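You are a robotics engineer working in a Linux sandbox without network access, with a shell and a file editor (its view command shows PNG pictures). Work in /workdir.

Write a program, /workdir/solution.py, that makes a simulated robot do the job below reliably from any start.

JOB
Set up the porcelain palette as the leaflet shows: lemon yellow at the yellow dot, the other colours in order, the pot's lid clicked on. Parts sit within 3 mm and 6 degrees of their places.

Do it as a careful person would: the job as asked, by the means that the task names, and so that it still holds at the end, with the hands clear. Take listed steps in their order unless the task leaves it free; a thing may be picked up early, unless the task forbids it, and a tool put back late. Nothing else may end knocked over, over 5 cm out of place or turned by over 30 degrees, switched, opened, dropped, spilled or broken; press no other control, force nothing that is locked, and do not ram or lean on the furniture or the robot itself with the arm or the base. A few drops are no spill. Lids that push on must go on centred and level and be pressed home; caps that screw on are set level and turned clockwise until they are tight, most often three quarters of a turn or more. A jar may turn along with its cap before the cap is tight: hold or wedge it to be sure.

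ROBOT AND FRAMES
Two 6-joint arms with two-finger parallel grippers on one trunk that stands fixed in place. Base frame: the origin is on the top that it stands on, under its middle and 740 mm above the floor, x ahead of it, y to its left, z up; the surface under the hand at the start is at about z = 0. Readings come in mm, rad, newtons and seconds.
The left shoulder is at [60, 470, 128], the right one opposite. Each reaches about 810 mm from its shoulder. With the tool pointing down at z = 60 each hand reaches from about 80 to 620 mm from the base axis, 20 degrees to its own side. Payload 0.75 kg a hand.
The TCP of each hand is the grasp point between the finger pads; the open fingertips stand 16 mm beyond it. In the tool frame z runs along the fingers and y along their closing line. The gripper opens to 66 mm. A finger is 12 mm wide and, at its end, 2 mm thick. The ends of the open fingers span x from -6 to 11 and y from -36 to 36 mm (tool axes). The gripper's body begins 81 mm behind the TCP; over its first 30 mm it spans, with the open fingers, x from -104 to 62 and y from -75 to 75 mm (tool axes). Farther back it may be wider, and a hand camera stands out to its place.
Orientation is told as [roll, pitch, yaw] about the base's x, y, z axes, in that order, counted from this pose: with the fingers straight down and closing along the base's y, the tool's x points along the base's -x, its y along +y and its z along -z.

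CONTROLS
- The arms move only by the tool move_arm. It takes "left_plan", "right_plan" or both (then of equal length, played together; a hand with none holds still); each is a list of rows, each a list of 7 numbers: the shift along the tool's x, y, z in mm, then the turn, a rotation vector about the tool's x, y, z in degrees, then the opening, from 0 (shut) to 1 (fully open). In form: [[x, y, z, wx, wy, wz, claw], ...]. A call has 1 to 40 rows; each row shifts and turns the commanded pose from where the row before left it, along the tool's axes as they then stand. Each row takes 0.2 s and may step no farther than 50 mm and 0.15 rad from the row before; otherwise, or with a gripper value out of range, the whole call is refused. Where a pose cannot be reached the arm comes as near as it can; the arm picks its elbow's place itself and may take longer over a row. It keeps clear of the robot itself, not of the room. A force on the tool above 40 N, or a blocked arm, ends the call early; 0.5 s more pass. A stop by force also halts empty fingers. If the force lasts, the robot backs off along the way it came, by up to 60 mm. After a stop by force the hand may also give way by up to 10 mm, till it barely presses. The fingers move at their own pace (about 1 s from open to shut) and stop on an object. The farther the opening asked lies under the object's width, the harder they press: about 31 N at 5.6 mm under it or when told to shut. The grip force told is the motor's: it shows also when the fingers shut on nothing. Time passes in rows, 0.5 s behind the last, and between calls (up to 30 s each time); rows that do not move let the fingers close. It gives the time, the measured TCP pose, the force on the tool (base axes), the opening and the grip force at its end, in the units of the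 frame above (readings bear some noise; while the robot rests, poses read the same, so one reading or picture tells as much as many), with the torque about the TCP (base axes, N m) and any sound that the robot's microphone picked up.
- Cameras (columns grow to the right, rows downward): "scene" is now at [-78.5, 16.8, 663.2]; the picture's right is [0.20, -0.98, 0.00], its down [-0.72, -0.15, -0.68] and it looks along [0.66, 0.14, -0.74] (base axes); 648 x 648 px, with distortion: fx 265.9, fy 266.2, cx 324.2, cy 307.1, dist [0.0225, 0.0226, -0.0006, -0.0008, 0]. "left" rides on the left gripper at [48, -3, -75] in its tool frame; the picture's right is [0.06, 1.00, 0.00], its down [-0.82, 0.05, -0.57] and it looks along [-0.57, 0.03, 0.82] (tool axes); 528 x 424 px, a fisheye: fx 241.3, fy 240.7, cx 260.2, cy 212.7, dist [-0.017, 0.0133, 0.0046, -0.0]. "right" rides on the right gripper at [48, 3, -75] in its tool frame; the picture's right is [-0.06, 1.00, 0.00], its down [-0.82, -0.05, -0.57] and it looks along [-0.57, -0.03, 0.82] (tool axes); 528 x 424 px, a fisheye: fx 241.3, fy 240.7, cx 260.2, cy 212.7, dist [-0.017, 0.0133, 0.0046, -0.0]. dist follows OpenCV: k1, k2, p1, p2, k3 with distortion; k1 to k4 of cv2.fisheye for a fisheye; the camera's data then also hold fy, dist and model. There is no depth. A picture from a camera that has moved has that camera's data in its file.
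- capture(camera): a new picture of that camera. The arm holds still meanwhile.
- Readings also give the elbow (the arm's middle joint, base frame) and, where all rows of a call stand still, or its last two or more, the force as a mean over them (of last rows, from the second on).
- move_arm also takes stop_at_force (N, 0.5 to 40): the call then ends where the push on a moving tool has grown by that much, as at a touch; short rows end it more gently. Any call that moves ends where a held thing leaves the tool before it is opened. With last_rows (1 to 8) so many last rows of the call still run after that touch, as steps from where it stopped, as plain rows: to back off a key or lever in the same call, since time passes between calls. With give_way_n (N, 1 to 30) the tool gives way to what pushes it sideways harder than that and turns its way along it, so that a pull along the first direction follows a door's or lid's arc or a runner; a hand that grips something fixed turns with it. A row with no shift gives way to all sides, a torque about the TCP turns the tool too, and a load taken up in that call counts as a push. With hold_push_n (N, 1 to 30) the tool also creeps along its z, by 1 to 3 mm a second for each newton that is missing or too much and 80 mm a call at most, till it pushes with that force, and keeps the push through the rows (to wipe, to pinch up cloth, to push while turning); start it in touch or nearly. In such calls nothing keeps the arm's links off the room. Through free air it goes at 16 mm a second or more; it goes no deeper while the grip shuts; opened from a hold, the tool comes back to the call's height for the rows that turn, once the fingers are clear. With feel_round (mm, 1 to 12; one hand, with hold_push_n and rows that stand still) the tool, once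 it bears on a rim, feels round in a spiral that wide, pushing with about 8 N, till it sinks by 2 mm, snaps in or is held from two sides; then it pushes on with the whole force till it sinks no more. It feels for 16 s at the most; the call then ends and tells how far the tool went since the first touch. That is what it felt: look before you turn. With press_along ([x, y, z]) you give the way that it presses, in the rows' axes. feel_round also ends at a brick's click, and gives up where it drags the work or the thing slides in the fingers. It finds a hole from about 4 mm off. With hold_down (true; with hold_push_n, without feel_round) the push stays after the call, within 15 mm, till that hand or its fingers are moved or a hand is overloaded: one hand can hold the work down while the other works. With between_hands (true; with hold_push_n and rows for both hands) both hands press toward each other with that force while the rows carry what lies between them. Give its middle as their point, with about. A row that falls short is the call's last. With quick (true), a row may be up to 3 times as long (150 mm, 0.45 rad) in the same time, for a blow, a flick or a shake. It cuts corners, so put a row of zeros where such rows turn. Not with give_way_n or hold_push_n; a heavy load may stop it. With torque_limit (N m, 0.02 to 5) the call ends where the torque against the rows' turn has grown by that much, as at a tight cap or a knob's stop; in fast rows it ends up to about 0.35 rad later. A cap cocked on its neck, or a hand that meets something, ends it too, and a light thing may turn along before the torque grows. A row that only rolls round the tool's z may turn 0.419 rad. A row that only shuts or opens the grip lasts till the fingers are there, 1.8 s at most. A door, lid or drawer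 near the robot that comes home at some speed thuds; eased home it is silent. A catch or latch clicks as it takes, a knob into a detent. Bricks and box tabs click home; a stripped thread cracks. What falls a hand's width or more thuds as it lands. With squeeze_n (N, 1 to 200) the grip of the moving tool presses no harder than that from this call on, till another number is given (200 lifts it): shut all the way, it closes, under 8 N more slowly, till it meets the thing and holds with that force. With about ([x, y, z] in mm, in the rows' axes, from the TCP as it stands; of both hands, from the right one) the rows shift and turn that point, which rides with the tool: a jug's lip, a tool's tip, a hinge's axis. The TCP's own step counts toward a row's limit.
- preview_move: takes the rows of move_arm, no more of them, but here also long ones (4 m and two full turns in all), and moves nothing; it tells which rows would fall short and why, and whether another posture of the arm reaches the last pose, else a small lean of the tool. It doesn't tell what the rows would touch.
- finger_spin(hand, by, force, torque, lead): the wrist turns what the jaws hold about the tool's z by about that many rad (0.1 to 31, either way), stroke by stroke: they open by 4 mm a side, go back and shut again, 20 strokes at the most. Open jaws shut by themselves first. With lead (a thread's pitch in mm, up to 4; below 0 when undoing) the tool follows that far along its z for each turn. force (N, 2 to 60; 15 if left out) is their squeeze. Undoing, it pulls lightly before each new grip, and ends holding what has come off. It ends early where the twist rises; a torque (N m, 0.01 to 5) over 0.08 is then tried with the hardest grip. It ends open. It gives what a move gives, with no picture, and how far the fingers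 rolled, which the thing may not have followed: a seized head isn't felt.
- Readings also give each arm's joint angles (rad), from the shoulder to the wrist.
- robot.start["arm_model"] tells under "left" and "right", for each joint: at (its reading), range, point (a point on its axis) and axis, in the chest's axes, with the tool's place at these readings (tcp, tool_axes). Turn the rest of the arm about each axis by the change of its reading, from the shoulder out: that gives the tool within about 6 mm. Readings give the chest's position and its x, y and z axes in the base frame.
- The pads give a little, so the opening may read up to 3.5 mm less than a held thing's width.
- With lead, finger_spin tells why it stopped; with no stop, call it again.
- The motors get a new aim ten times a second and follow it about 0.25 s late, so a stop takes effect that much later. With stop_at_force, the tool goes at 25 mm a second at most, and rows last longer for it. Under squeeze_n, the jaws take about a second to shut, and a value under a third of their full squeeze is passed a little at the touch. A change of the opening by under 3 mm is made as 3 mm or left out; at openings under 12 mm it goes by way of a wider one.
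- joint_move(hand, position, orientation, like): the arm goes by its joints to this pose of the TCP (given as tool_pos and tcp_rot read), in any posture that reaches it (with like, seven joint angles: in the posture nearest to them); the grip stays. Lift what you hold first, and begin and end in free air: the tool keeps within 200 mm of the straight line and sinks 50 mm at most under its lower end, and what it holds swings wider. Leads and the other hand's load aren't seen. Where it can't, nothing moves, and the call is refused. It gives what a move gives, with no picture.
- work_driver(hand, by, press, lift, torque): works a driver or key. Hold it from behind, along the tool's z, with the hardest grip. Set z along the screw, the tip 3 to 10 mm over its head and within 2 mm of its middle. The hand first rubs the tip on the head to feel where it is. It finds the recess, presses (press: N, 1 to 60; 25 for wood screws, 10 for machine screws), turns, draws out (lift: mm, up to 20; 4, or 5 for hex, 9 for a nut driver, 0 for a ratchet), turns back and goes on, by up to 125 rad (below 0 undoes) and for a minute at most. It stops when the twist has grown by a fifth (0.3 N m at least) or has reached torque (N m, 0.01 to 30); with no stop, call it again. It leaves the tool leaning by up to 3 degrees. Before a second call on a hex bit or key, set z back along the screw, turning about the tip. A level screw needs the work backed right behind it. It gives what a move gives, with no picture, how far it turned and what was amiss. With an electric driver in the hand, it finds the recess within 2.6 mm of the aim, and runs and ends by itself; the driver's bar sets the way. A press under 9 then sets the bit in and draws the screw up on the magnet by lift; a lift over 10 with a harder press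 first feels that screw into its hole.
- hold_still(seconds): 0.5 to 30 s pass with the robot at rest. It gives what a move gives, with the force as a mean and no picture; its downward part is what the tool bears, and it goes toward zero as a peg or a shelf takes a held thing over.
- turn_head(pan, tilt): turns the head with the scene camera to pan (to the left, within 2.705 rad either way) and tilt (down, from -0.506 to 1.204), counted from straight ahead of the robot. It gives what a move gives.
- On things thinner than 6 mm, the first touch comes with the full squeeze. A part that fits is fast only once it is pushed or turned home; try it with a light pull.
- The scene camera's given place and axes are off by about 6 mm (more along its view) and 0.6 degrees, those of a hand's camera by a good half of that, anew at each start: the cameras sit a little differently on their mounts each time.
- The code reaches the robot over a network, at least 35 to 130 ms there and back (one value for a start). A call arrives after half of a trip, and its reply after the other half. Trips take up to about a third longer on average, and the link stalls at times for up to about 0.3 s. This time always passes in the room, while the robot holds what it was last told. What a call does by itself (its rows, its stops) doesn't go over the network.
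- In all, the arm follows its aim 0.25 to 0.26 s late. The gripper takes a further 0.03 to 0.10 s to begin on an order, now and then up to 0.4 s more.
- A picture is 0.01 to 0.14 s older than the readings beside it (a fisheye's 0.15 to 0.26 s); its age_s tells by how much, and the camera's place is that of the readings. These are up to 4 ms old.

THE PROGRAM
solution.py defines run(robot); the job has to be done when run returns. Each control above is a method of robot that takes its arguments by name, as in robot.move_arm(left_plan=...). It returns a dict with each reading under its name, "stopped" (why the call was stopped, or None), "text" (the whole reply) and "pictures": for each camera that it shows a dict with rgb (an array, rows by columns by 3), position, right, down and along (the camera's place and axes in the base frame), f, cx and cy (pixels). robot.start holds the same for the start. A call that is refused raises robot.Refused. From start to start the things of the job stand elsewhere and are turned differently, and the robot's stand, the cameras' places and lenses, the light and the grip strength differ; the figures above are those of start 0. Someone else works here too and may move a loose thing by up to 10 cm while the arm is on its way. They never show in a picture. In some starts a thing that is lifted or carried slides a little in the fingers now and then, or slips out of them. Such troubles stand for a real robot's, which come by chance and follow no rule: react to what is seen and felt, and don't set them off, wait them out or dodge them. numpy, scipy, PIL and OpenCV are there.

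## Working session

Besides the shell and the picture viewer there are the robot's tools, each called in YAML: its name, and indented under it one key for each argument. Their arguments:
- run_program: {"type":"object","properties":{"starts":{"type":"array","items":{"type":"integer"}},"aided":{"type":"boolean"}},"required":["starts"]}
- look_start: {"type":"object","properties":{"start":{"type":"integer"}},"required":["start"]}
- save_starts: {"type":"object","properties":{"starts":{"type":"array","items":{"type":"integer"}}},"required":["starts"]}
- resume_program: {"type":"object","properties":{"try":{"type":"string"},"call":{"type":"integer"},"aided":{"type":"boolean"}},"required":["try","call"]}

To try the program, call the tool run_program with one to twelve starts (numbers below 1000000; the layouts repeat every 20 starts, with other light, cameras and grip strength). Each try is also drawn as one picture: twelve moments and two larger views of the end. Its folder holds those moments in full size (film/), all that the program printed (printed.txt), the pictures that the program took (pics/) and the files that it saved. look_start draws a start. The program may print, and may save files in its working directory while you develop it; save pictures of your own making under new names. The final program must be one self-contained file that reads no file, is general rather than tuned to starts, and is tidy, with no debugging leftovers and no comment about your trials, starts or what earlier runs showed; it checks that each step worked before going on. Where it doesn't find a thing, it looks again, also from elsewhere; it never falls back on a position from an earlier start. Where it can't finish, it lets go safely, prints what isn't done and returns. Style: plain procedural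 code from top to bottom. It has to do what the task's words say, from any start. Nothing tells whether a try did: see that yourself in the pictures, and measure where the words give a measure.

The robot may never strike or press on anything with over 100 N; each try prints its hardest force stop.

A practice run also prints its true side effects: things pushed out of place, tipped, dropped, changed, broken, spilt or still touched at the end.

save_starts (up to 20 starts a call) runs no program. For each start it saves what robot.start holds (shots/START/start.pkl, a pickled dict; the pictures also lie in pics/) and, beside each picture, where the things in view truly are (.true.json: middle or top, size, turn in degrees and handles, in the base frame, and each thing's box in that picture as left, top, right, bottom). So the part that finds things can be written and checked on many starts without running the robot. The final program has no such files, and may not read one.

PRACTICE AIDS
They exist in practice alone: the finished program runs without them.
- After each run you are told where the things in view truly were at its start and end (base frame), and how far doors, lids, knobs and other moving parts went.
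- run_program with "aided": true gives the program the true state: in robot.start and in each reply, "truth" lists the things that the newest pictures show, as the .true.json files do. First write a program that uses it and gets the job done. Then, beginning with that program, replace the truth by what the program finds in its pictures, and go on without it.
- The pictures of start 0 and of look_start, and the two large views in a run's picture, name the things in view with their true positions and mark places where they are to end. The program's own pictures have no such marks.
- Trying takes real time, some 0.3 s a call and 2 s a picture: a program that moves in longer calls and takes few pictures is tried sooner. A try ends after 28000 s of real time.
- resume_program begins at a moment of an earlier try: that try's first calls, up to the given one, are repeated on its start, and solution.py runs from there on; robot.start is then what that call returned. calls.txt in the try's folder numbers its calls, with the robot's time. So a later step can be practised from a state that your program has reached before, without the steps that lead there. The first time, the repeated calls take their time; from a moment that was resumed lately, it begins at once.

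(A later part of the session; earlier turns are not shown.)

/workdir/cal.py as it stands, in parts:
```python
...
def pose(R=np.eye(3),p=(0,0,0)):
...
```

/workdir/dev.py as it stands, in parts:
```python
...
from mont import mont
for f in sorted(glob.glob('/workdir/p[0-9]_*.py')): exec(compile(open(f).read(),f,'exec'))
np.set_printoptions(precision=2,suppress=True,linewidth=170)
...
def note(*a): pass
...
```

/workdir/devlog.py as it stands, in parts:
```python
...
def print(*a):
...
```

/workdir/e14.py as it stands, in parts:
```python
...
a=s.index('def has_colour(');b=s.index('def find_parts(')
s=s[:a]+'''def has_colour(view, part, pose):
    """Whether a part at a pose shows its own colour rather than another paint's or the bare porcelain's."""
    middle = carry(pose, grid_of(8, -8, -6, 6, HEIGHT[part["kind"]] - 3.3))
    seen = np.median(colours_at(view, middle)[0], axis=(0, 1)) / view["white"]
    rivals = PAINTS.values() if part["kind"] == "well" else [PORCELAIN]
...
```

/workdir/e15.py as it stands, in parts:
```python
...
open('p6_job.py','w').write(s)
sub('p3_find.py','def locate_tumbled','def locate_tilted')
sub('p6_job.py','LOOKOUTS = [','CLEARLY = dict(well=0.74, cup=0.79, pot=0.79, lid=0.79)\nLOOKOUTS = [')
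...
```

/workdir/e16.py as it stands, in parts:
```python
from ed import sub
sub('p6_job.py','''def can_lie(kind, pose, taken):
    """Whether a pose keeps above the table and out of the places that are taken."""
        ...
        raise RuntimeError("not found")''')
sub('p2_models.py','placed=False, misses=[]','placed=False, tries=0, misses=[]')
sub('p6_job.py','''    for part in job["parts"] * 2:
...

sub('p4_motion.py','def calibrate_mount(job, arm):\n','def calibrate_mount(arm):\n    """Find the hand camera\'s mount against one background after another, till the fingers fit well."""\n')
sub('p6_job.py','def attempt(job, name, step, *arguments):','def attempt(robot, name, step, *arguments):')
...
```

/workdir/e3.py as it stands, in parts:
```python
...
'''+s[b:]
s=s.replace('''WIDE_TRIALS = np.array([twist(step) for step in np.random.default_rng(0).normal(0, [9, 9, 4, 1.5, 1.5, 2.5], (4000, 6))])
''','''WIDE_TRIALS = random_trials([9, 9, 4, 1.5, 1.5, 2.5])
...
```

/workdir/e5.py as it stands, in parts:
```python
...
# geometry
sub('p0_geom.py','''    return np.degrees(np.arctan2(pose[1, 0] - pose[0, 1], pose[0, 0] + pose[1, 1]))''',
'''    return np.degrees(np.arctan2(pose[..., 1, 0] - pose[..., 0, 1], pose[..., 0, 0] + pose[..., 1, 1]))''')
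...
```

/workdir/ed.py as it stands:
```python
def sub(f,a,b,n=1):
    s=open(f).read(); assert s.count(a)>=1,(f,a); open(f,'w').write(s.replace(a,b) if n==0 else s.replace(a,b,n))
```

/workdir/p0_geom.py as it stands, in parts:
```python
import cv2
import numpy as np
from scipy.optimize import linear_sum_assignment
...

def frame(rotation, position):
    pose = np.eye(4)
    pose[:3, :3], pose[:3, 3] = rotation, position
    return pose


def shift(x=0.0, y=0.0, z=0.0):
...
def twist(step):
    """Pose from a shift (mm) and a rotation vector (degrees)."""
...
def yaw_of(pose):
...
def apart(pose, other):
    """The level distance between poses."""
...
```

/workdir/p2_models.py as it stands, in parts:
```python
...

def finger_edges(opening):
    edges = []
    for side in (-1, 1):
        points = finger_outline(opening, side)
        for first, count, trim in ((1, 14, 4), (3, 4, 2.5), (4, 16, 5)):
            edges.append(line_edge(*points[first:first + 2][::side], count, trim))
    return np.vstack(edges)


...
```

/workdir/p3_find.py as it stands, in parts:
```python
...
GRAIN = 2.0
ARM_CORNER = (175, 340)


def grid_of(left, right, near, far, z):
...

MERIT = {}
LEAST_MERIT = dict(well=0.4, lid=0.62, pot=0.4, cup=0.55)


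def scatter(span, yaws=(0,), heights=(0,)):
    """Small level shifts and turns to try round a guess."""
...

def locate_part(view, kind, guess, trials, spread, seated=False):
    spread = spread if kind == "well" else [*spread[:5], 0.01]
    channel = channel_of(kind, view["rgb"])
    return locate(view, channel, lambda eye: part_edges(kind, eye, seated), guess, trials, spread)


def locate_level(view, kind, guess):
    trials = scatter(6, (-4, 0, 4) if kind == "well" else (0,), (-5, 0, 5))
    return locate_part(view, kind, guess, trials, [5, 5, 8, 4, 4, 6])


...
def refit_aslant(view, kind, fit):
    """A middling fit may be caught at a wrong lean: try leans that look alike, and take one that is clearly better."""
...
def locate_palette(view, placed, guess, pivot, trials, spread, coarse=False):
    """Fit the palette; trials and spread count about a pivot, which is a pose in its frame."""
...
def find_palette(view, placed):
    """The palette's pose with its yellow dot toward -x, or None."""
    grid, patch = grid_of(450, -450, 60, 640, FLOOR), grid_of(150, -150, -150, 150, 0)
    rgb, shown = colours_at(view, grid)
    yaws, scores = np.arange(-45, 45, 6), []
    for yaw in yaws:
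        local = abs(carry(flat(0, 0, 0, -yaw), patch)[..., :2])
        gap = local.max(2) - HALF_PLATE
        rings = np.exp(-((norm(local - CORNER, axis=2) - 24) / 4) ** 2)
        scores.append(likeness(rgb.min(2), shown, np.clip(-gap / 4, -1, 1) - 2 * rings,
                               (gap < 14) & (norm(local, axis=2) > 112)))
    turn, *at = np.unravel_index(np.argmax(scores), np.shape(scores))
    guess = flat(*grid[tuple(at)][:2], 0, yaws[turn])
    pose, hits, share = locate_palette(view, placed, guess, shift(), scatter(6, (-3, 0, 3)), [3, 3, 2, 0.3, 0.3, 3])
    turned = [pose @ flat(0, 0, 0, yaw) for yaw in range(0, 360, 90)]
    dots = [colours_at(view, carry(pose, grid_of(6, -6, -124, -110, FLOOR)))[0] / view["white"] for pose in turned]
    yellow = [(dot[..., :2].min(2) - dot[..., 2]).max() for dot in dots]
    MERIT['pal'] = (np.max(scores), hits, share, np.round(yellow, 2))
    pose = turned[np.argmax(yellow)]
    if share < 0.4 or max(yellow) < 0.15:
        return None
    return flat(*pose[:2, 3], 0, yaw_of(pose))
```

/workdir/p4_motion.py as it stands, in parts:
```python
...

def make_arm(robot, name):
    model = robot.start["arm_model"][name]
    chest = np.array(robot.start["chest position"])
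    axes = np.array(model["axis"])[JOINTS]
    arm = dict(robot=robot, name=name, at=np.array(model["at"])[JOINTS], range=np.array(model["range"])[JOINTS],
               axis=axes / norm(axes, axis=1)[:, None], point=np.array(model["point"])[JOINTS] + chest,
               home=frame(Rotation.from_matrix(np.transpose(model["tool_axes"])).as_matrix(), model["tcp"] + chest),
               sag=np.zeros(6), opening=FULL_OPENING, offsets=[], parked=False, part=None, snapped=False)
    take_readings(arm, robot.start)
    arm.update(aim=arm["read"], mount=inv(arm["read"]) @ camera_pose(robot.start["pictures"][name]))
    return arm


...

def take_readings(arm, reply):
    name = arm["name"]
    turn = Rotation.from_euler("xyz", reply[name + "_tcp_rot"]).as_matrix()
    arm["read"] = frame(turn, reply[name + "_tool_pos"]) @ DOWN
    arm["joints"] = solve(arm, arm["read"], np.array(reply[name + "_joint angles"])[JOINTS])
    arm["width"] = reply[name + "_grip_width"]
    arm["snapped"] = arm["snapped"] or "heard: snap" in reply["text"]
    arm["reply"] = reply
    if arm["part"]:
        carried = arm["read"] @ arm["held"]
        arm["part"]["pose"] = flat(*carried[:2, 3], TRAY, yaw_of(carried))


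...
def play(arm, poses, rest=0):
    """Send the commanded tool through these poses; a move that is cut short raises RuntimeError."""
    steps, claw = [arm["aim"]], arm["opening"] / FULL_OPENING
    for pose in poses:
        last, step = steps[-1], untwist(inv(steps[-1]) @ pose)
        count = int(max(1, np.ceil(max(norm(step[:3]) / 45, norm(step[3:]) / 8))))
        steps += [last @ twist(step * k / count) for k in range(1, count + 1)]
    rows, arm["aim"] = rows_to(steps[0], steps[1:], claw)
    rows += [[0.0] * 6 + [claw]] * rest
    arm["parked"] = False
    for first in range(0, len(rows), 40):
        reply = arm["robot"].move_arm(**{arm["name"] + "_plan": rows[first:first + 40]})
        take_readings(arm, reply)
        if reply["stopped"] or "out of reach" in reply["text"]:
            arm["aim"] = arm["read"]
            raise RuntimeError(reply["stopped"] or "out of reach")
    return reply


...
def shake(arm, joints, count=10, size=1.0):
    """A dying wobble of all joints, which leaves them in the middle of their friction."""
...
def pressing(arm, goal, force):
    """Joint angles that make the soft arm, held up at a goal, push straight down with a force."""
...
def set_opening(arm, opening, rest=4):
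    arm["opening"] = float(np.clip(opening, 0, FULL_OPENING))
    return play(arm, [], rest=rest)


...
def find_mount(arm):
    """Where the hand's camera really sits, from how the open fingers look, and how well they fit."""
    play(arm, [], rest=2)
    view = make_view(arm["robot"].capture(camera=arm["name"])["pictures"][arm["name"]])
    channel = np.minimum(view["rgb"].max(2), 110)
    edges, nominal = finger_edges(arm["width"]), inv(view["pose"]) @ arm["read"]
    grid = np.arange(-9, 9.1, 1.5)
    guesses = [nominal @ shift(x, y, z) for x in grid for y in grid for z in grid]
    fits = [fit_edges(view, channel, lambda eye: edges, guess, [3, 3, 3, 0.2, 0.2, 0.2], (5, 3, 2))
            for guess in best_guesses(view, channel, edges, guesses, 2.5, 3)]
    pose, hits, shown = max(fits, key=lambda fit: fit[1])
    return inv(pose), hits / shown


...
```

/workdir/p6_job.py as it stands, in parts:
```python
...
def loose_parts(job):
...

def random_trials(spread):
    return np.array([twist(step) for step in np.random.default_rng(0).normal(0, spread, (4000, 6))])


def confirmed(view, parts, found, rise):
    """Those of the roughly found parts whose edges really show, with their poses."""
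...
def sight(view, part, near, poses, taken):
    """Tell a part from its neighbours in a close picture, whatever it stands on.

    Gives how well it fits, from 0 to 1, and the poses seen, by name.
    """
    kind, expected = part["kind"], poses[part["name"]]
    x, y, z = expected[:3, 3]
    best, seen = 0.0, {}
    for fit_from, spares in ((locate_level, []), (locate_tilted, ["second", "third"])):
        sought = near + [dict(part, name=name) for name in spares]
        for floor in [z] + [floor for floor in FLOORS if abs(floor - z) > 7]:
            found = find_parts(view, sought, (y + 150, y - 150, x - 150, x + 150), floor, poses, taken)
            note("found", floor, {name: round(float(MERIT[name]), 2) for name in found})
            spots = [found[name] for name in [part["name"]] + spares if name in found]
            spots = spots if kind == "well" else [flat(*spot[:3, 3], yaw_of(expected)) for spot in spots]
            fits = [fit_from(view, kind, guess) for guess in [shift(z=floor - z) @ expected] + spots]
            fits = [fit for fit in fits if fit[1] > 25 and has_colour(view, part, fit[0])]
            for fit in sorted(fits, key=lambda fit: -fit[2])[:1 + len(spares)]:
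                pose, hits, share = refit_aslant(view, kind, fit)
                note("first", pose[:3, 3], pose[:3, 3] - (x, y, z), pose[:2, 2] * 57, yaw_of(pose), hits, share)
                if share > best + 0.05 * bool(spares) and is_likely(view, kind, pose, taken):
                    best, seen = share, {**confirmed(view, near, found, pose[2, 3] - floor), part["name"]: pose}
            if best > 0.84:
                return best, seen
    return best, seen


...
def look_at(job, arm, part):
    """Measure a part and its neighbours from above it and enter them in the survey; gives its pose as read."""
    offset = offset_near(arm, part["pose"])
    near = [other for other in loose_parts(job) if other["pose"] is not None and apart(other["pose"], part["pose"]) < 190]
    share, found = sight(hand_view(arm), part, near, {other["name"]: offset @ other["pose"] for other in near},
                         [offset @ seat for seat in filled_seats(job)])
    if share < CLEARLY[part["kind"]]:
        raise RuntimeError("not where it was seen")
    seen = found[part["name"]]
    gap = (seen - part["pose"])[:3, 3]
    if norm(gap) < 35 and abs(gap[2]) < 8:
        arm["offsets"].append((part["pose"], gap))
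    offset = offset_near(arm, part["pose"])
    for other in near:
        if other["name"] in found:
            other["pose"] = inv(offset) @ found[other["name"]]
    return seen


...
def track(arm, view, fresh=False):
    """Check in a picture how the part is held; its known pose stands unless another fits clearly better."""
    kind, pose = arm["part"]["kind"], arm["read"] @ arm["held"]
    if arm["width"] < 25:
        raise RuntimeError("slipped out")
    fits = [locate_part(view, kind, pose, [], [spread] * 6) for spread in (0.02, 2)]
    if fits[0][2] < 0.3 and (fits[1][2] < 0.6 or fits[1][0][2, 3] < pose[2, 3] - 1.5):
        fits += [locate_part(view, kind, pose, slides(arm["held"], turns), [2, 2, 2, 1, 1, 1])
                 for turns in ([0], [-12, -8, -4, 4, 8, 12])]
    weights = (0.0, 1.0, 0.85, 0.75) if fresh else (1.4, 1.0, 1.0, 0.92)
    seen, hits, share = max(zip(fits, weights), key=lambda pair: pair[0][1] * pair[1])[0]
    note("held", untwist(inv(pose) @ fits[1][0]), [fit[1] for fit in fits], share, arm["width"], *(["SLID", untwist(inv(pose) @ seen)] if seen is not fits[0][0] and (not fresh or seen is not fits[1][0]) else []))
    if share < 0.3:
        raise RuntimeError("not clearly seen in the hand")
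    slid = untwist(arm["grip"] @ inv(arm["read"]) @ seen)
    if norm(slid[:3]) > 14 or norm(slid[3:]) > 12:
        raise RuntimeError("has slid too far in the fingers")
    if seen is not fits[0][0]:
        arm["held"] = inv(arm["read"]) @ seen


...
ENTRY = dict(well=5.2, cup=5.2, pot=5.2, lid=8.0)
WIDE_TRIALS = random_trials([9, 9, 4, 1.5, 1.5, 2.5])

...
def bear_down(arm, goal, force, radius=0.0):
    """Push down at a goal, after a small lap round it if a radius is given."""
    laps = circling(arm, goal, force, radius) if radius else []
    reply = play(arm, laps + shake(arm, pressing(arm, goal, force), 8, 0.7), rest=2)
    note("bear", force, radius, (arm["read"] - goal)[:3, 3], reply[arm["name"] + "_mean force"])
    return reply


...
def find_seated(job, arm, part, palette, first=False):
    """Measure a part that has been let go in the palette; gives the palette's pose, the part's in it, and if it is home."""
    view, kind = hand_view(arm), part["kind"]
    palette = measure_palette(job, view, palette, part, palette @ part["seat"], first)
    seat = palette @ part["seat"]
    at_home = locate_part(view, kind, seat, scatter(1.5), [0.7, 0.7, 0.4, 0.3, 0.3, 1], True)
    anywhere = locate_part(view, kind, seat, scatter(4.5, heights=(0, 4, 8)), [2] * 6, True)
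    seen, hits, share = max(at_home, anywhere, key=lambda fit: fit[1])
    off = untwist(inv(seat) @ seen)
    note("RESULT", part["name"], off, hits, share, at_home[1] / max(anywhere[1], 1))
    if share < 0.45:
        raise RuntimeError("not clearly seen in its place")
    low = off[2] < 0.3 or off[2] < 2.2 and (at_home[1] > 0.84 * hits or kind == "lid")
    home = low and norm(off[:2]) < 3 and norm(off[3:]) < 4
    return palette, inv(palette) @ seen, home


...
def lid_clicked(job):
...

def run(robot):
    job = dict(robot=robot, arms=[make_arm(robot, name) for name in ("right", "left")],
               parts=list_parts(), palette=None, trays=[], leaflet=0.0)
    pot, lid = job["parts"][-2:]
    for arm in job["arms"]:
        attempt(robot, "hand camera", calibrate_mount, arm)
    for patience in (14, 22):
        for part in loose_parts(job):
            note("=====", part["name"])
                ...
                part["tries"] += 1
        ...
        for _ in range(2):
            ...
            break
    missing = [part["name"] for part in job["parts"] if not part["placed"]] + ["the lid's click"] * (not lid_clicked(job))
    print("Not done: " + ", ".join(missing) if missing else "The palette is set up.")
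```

```bash
cd /workdir && cat > e17.py <<'E'
from ed import sub
sub('p0_geom.py','import cv2\n','''"""Set up the porcelain palette as its leaflet shows: twelve paint wells, four mixing cups, the pot and its lid.

The head's camera finds the palette and the parts. The hand's camera then measures each part before the grip, in the
fingers and over its seat, by fitting edge models to the picture. Poses are 4 x 4 matrices in mm; angles are in degrees,
except for joint angles.
"""
import cv2
''')
sub('p0_geom.py','''def frame(rotation''','''# ---------------------------------------------------------------- poses

def frame(rotation''')
sub('p3_find.py','''MERIT = {}
LEAST_MERIT = dict(well=0.4, lid=0.62, pot=0.4, cup=0.55)


''','''MERIT = {}
''')
sub('p3_find.py','ARM_CORNER = (175, 340)\n','ARM_CORNER = (175, 340)\nLEAST_MERIT = dict(well=0.4, lid=0.62, pot=0.4, cup=0.55)\n')
sub('p4_motion.py','''            raise RuntimeError(reply["stopped"] or "out of reach")
    return reply
''','''            raise RuntimeError(reply["stopped"] or "out of reach")
''')
sub('p4_motion.py','    return play(arm, [], rest=rest)','    play(arm, [], rest=rest)')
sub('p6_job.py','''    reply = play(arm, laps + shake(arm, pressing(arm, goal, force), 8, 0.7), rest=2)
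    note("bear", force, radius, (arm["read"] - goal)[:3, 3], reply[arm["name"] + "_mean force"])
    return reply
''','''    play(arm, laps + shake(arm, pressing(arm, goal, force), 8, 0.7), rest=2)
    note("bear", force, radius, (arm["read"] - goal)[:3, 3], arm["reply"][arm["name"] + "_mean force"])
''')
sub('p6_job.py','''def random_trials(spread):
    return np.array([twist(step) for step in np.random.default_rng(0).normal(0, spread, (4000, 6))])


''','')
sub('p6_job.py','WIDE_TRIALS = random_trials([9, 9, 4, 1.5, 1.5, 2.5])','WIDE_TRIALS = np.array([twist(step) for step in np.random.default_rng(0).normal(0, [9, 9, 4, 1.5, 1.5, 2.5], (4000, 6))])')
E
python e17.py; cat > mkfinal.py <<'E'
import glob,re,ast,builtins
s=''.join(open(f).read() for f in sorted(glob.glob('p[0-9]_*.py')))
out=[l for l in s.split('\n') if not re.match(r'\s*(note\(|MERIT|arm\["reply"\] = )',l)]
s='\n'.join(out);s=re.sub(r'\n+\n\n\n','\n\n\n',s).rstrip('\n')+'\n'
s=re.sub(r'([^\n])\n(def |# ---)',lambda m:m[1]+'\n\n\n'+m[2],s)
open('final.py','w').write(s)
t=ast.parse(s)
for n,l in enumerate(s.split('\n'),1):
    if len(l)>120: print('long',n,len(l),l[:70])
loads={n.id for n in ast.walk(t) if isinstance(n,ast.Name) and isinstance(n.ctx,ast.Load)}
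top=set()
for n in t.body:
    if isinstance(n,ast.FunctionDef): top.add(n.name)
    elif isinstance(n,(ast.Import,ast.ImportFrom)): top|={a.asname or a.name for a in n.names}
    elif isinstance(n,ast.Assign): top|={x.id for g in n.targets for x in ast.walk(g) if isinstance(x,ast.Name)}
print('unused top',top-loads-{'run'})
for f in t.body:
    if isinstance(f,ast.FunctionDef):
        st={x.id for x in ast.walk(f) if isinstance(x,ast.Name) and isinstance(x.ctx,ast.Store)}|{a.arg for x in ast.walk(f) if isinstance(x,ast.arguments) for a in x.args+([x.vararg] if x.vararg else [])}|{x.name for x in ast.walk(f) if isinstance(x,(ast.FunctionDef,ast.ExceptHandler)) and x is not f}
        ld={x.id for x in ast.walk(f) if isinstance(x,ast.Name) and isinstance(x.ctx,ast.Load)}
        if st-ld-{'_'}: print('unused',f.name,st-ld)
        if ld-st-top-set(dir(builtins)): print('UNDEFINED',f.name,ld-st-top-set(dir(builtins)))
        if st&top: print('shadow',f.name,st&top)
print(len(out),'lines; no docstring:',[f.name for f in t.body if isinstance(f,ast.FunctionDef) and not ast.get_docstring(f) and len(f.body)>2])
E
python mkfinal.py
```

```text
long 1043 122     near = [other for other in loose_parts(job) if other["pose"] is no
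long 1134 121 WIDE_TRIALS = np.array([twist(step) for step in np.random.default_rng(
long 1239 124     """Measure a part that has been let go in the palette; gives the p
long 1355 122     missing = [part["name"] for part in job["parts"] if not part["plac
unused top set()
unused find_palette {'hits'}
unused find_mount {'eye'}
unused sight {'hits'}
unused track {'hits'}
1357 lines; no docstring: ['frame', 'is_free', 'finger_edges', 'locate_part', 'make_arm', 'take_readings', 'run']
```

```bash
cd /workdir && cat > e18.py <<'E'
from ed import sub
sub('p6_job.py','''    near = [other for other in loose_parts(job) if other["pose"] is not None and apart(other["pose"], part["pose"]) < 190]
''','''    near = [other for other in loose_parts(job)
            if other["pose"] is not None and apart(other["pose"], part["pose"]) < 190]
''')
sub('p6_job.py','WIDE_TRIALS = np.array([twist(step) for step in np.random.default_rng(0).normal(0, [9, 9, 4, 1.5, 1.5, 2.5], (4000, 6))])','WIDE_STEPS = np.random.default_rng(0).normal(0, [9, 9, 4, 1.5, 1.5, 2.5], (4000, 6))\nWIDE_TRIALS = np.array([twist(step) for step in WIDE_STEPS])')
sub('p6_job.py',"Measure a part that has been let go in the palette; gives the palette's pose, the part's in it, and if it is home.","Measure a part that has been let go; gives the palette's pose, the part's pose in it, and if it is home.")
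sub('p6_job.py','''    missing = [part["name"] for part in job["parts"] if not part["placed"]] + ["the lid's click"] * (not lid_clicked(job))
''','''    missing = [part["name"] for part in loose_parts(job)] + ([] if lid_clicked(job) else ["the lid's click"])
''')
sub('p6_job.py','''def run(robot):
''','''def run(robot):
    """Seat the parts in the leaflet's order and click the lid on; what is left over gets a second round."""
''')
sub('p4_motion.py','''def make_arm(robot, name):
''','''def make_arm(robot, name):
    """An arm's joint model and state: read is the tool's pose as read, aim as commanded, mount its camera's in it."""
''')
sub('p4_motion.py','''def take_readings(arm, reply):
''','''def take_readings(arm, reply):
    """Take over a reply's readings; a held part's surveyed place follows the hand, in case it slips out."""
''')
sub('p3_find.py','''def locate_part(view, kind, guess, trials, spread, seated=False):
''','''def locate_part(view, kind, guess, trials, spread, seated=False):
    """Fit a part, as locate does; a round one keeps the turn of the guess."""
''')
sub('p3_find.py','''def locate_level(view, kind, guess):
''','''def locate_level(view, kind, guess):
    """Fit a part that stands about level near a guessed pose."""
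''')
sub('p2_models.py','''def finger_edges(opening):
''','''def finger_edges(opening):
    """Edge samples on the outlines of both fingers, in the tool's frame."""
''')
sub('p3_find.py','''    pose, hits, share = locate_palette(view, placed, guess, shift(), scatter(6, (-3, 0, 3)), [3, 3, 2, 0.3, 0.3, 3])''','''    pose, _, share = locate_palette(view, placed, guess, shift(), scatter(6, (-3, 0, 3)), [3, 3, 2, 0.3, 0.3, 3])''')
sub('p3_find.py',"    MERIT['pal'] = (np.max(scores), hits, share, np.round(yellow, 2))\n","")
sub('p6_job.py','pose, hits, share = refit_aslant(view, kind, fit)','pose, _, share = refit_aslant(view, kind, fit)')
sub('p6_job.py','''pose[:2, 2] * 57, yaw_of(pose), hits, share)
                if''','''pose[:2, 2] * 57, yaw_of(pose), _, share)
                if''')
sub('p6_job.py','seen, hits, share = max(zip(fits, weights)','seen, _, share = max(zip(fits, weights)')
sub('p4_motion.py','lambda eye: edges','lambda _: edges')
E
python e18.py; python mkfinal.py; sed -n '/^# -* looking round/,/^# -* putting down/p' final.py | head -215
```

```text
unused top set()
1365 lines; no docstring: ['frame', 'is_free']
# ---------------------------------------------------------------- looking round

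WORKSPACE = (680, -680, 60, 520)
FLOORS = (TRAY, RIB_TOP + 2, FLOOR + HEIGHT["well"], FLOOR + HEIGHT["pot"] - 3)
CLEARLY = dict(well=0.74, cup=0.79, pot=0.79, lid=0.79)
LOOKOUTS = [shift(x, side * y, 170) @ DOWN for side in (-1, 1)
            for x, y in ((380, 450), (380, 250), (380, 60), (220, 60), (220, 200))]


def placed_parts(job):
    return [part for part in job["parts"] if part["placed"]]


def loose_parts(job):
    return [part for part in job["parts"] if not part["placed"]]


def filled_seats(job):
    return [job["palette"] @ part["seat"] for part in placed_parts(job)]


def share_out_cups(job, found):
    """The cups are all alike: give each free corner the nearest."""
    cups = [part for part in loose_parts(job) if part["kind"] == "cup"]
    if cups and all(cup["name"] in found and not cup["known"] for cup in cups):
        poses = np.array([cup["pose"] for cup in cups])
        gaps = [apart(job["palette"] @ cup["seat"], poses) ** 2 for cup in cups]
        for cup, nearest in zip(cups, linear_sum_assignment(gaps)[1]):
            cup["pose"] = poses[nearest]


def survey(job, wanted):
    """Find the palette and the parts that are still to be placed, with the head; gives the poses found, by name."""
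    robot, loose, found = job["robot"], loose_parts(job), {}
    for head in (None, (0.5, 0.9), (-0.5, 0.9), (0.0, 0.95)):
        if head:
            robot.turn_head(pan=head[0], tilt=head[1])
            robot.hold_still(seconds=0.5)
        view = make_view(robot.capture(camera="scene")["pictures"]["scene"])
        palette = find_palette(view, placed_parts(job))
        if palette is None:
            continue
        job["palette"] = palette
        job["leaflet"] = max(job["leaflet"], palette[0, 3] + HALF_PLATE * abs(palette[0, :2]).sum() + 5)
        expected = {part["name"]: part["pose"] for part in loose if part["pose"] is not None}
        found = find_parts(view, loose, WORKSPACE, TRAY, expected, filled_seats(job) + [palette] + wanted["misses"])
        for part in loose:
            if part["name"] in found and not part["known"]:
                part["pose"] = found[part["name"]]
        share_out_cups(job, found)
        job["trays"] = job["trays"] or list(found.values())
        if wanted["known"] or wanted["name"] in found:
            break
    if job["palette"] is None:
        raise RuntimeError("the palette is not found")
    return found


def confirmed(view, parts, found, rise):
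    """Those of the roughly found parts whose edges really show, with their poses."""
    fits = {part["name"]: locate_part(view, part["kind"], shift(z=rise) @ found[part["name"]], scatter(3), [3] * 6)
            for part in parts if part["name"] in found}
    return {name: pose for name, (pose, hits, share) in fits.items() if share > 0.6 and hits > 25}


def is_likely(view, kind, pose, taken):
    """Whether a fitted part shows its top, keeps above the table and keeps out of the places that are taken."""
    eye = (inv(pose) @ view["pose"])[:3, 3]
    return (eye[2] > 0.5 * norm(eye) and carry(pose, outline(kind, 0))[:, 2].min() > -11
            and all(apart(pose, other) > 22 or pose[2, 3] > other[2, 3] + 13 for other in taken))


def sight(view, part, near, poses, taken):
    """Tell a part from its neighbours in a close picture, whatever it stands on.

    Gives how well it fits, from 0 to 1, and the poses seen, by name.
    """
    kind, expected = part["kind"], poses[part["name"]]
    x, y, z = expected[:3, 3]
    best, seen = 0.0, {}
    for fit_from, spares in ((locate_level, []), (locate_tilted, ["second", "third"])):
        sought = near + [dict(part, name=name) for name in spares]
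        for floor in [z] + [floor for floor in FLOORS if abs(floor - z) > 7]:
            found = find_parts(view, sought, (y + 150, y - 150, x - 150, x + 150), floor, poses, taken)
            spots = [found[name] for name in [part["name"]] + spares if name in found]
            spots = spots if kind == "well" else [flat(*spot[:3, 3], yaw_of(expected)) for spot in spots]
            fits = [fit_from(view, kind, guess) for guess in [shift(z=floor - z) @ expected] + spots]
            fits = [fit for fit in fits if fit[1] > 25 and has_colour(view, part, fit[0])]
            for fit in sorted(fits, key=lambda fit: -fit[2])[:1 + len(spares)]:
                pose, _, share = refit_aslant(view, kind, fit)
                if share > best + 0.05 * bool(spares) and is_likely(view, kind, pose, taken):
                    best, seen = share, {**confirmed(view, near, found, pose[2, 3] - floor), part["name"]: pose}
            if best > 0.84:
                return best, seen
    return best, seen


def search_by_hand(job, part, claimed):
    """Look for a part with the hands' cameras, first where it last was; claimed are the other parts' places."""
    last, best = job["palette"] if part["pose"] is None else part["pose"], 0.0
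    for lookout in sorted(LOOKOUTS, key=lambda pose: apart(pose, last @ shift(30))):
        arm, other = sorted(job["arms"], key=lambda arm: norm(arm["point"][1] - lookout[:3, 3]))
        park(other)
        play(arm, way_to(arm, lookout), rest=2)
        offset = offset_near(arm, lookout)
        middle = offset @ last if apart(lookout, last) < 130 else shift(lookout[0, 3] - 20, lookout[1, 3], TRAY)
        taken = [offset @ pose for pose in filled_seats(job) + claimed]
        share, seen = sight(hand_view(arm), part, [part], {part["name"]: middle}, taken)
        if share > max(best, 0.62):
            best, part["pose"] = share, inv(offset) @ seen[part["name"]]
        if best > CLEARLY[part["kind"]]:
            break
    if not best:
        part.update(misses=[], tries=part["tries"] + 3)
        raise RuntimeError("not found")


# ---------------------------------------------------------------- picking up

def look_at(job, arm, part):
    """Measure a part and its neighbours from above it and enter them in the survey; gives its pose as read."""
    offset = offset_near(arm, part["pose"])
    near = [other for other in loose_parts(job)
            if other["pose"] is not None and apart(other["pose"], part["pose"]) < 190]
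    share, found = sight(hand_view(arm), part, near, {other["name"]: offset @ other["pose"] for other in near},
                         [offset @ seat for seat in filled_seats(job)])
    if share < CLEARLY[part["kind"]]:
        raise RuntimeError("not where it was seen")
    seen = found[part["name"]]
    gap = (seen - part["pose"])[:3, 3]
    if norm(gap) < 35 and abs(gap[2]) < 8:
        arm["offsets"].append((part["pose"], gap))
    offset = offset_near(arm, part["pose"])
    for other in near:
        if other["name"] in found:
            other["pose"] = inv(offset) @ found[other["name"]]
    return seen


def approach(job, part):
    """Hover over a part until the best grip on it lies straight below; gives the plan and the part's pose as read."""
    plans, failed = list_plans(job, part), part["failed"]
    part["misses"] = part["misses"][-1:] + [part["pose"]]
    plan = choose_plan(job, plans, part)
    for loyalty in (1, 4, 8, 8):
        arm, plan["cost"] = plan["arm"], plan["cost"] - loyalty
        for other in job["arms"]:
            if other is not arm:
                park(other)
        expected = offset_near(arm, part["pose"]) @ part["pose"]
        part["failed"] = failed + [(arm["name"], plan["grip"]["name"])]
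        play(arm, way_to(arm, shift(z=65) @ expected @ plan["grip"]["pose"]), rest=2)
        seen = look_at(job, arm, part)
        before, plan = plan, choose_plan(job, plans, part)
        if plan["arm"] is arm and plan["grip"] is before["grip"] and apart(seen, expected) < 25:
            return plan, seen
    raise RuntimeError("no steady view")


def pick_up(job, part):
    """Grip a part, lift it and measure how it is held; gives the plan."""
    plan, pose = approach(job, part)
    arm, grip, kind = plan["arm"], plan["grip"], part["kind"]
    room = finger_room(part["pose"], grip, other_parts(job, part))
    arm["opening"] = min(FULL_OPENING, grip["width"] + (max(room, 4) + 8 * (not grip["seats"]) if room < 20 else 30))
    goal = shift(z=HEIGHT[kind] - TIP_HEIGHT[kind] + 14) @ pose @ grip["pose"]
    settle(arm, goal, 2.0, 3, route(arm, [goal], 20))
    view = hand_view(arm)
    pose, hits, share = refit_aslant(view, kind, locate_part(view, kind, pose, scatter(3), [3] * 6))
    if share < 0.6 or hits < 20:
        raise RuntimeError("not clearly seen")
    goal = pose @ grip["pose"]
    if norm(settle(arm, goal, 1.5, 3, route(arm, [shift(z=2) @ goal], 10), 0.8)) > 5:
        raise RuntimeError("the fingers do not get round it")
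    set_opening(arm, 0, rest=6)
    if not -5 < arm["width"] - grip["width"] < 3:
        raise RuntimeError("missed")
    part.update(misses=[], failed=part["failed"][:-1])
    gap = (inv(arm["read"]) @ pose - inv(grip["pose"]))[:3, 3]
    arm.update(part=part, grip=grip["pose"], held=shift(gap[0], 0, gap[2]) @ inv(grip["pose"]), source=pose)
    play(arm, route(arm, [shift(z=25) @ goal], 10), rest=2)
    track(arm, hand_view(arm), True)
    return plan


def slides(held, turns):
    """How a held part may have slid down the pads and swung between them."""
    return [inv(held) @ twist([x, 0, 10 + z, 0, turn, 0]) @ shift(z=-10) @ held
            for x in np.arange(-6, 6.1, 1.5) for z in np.arange(-1.5, 11, 1.5) for turn in turns]


def track(arm, view, fresh=False):
    """Check in a picture how the part is held; its known pose stands unless another fits clearly better."""
    kind, pose = arm["part"]["kind"], arm["read"] @ arm["held"]
    if arm["width"] < 25:
        raise RuntimeError("slipped out")
    fits = [locate_part(view, kind, pose, [], [spread] * 6) for spread in (0.02, 2)]
    if fits[0][2] < 0.3 and (fits[1][2] < 0.6 or fits[1][0][2, 3] < pose[2, 3] - 1.5):
        fits += [locate_part(view, kind, pose, slides(arm["held"], turns), [2, 2, 2, 1, 1, 1])
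                 for turns in ([0], [-12, -8, -4, 4, 8, 12])]
    weights = (0.0, 1.0, 0.85, 0.75) if fresh else (1.4, 1.0, 1.0, 0.92)
    seen, _, share = max(zip(fits, weights), key=lambda pair: pair[0][1] * pair[1])[0]
    if share < 0.3:
        raise RuntimeError("not clearly seen in the hand")
    slid = untwist(arm["grip"] @ inv(arm["read"]) @ seen)
    if norm(slid[:3]) > 14 or norm(slid[3:]) > 12:
        raise RuntimeError("has slid too far in the fingers")
    if seen is not fits[0][0]:
        arm["held"] = inv(arm["read"]) @ seen


# ---------------------------------------------------------------- putting down
```

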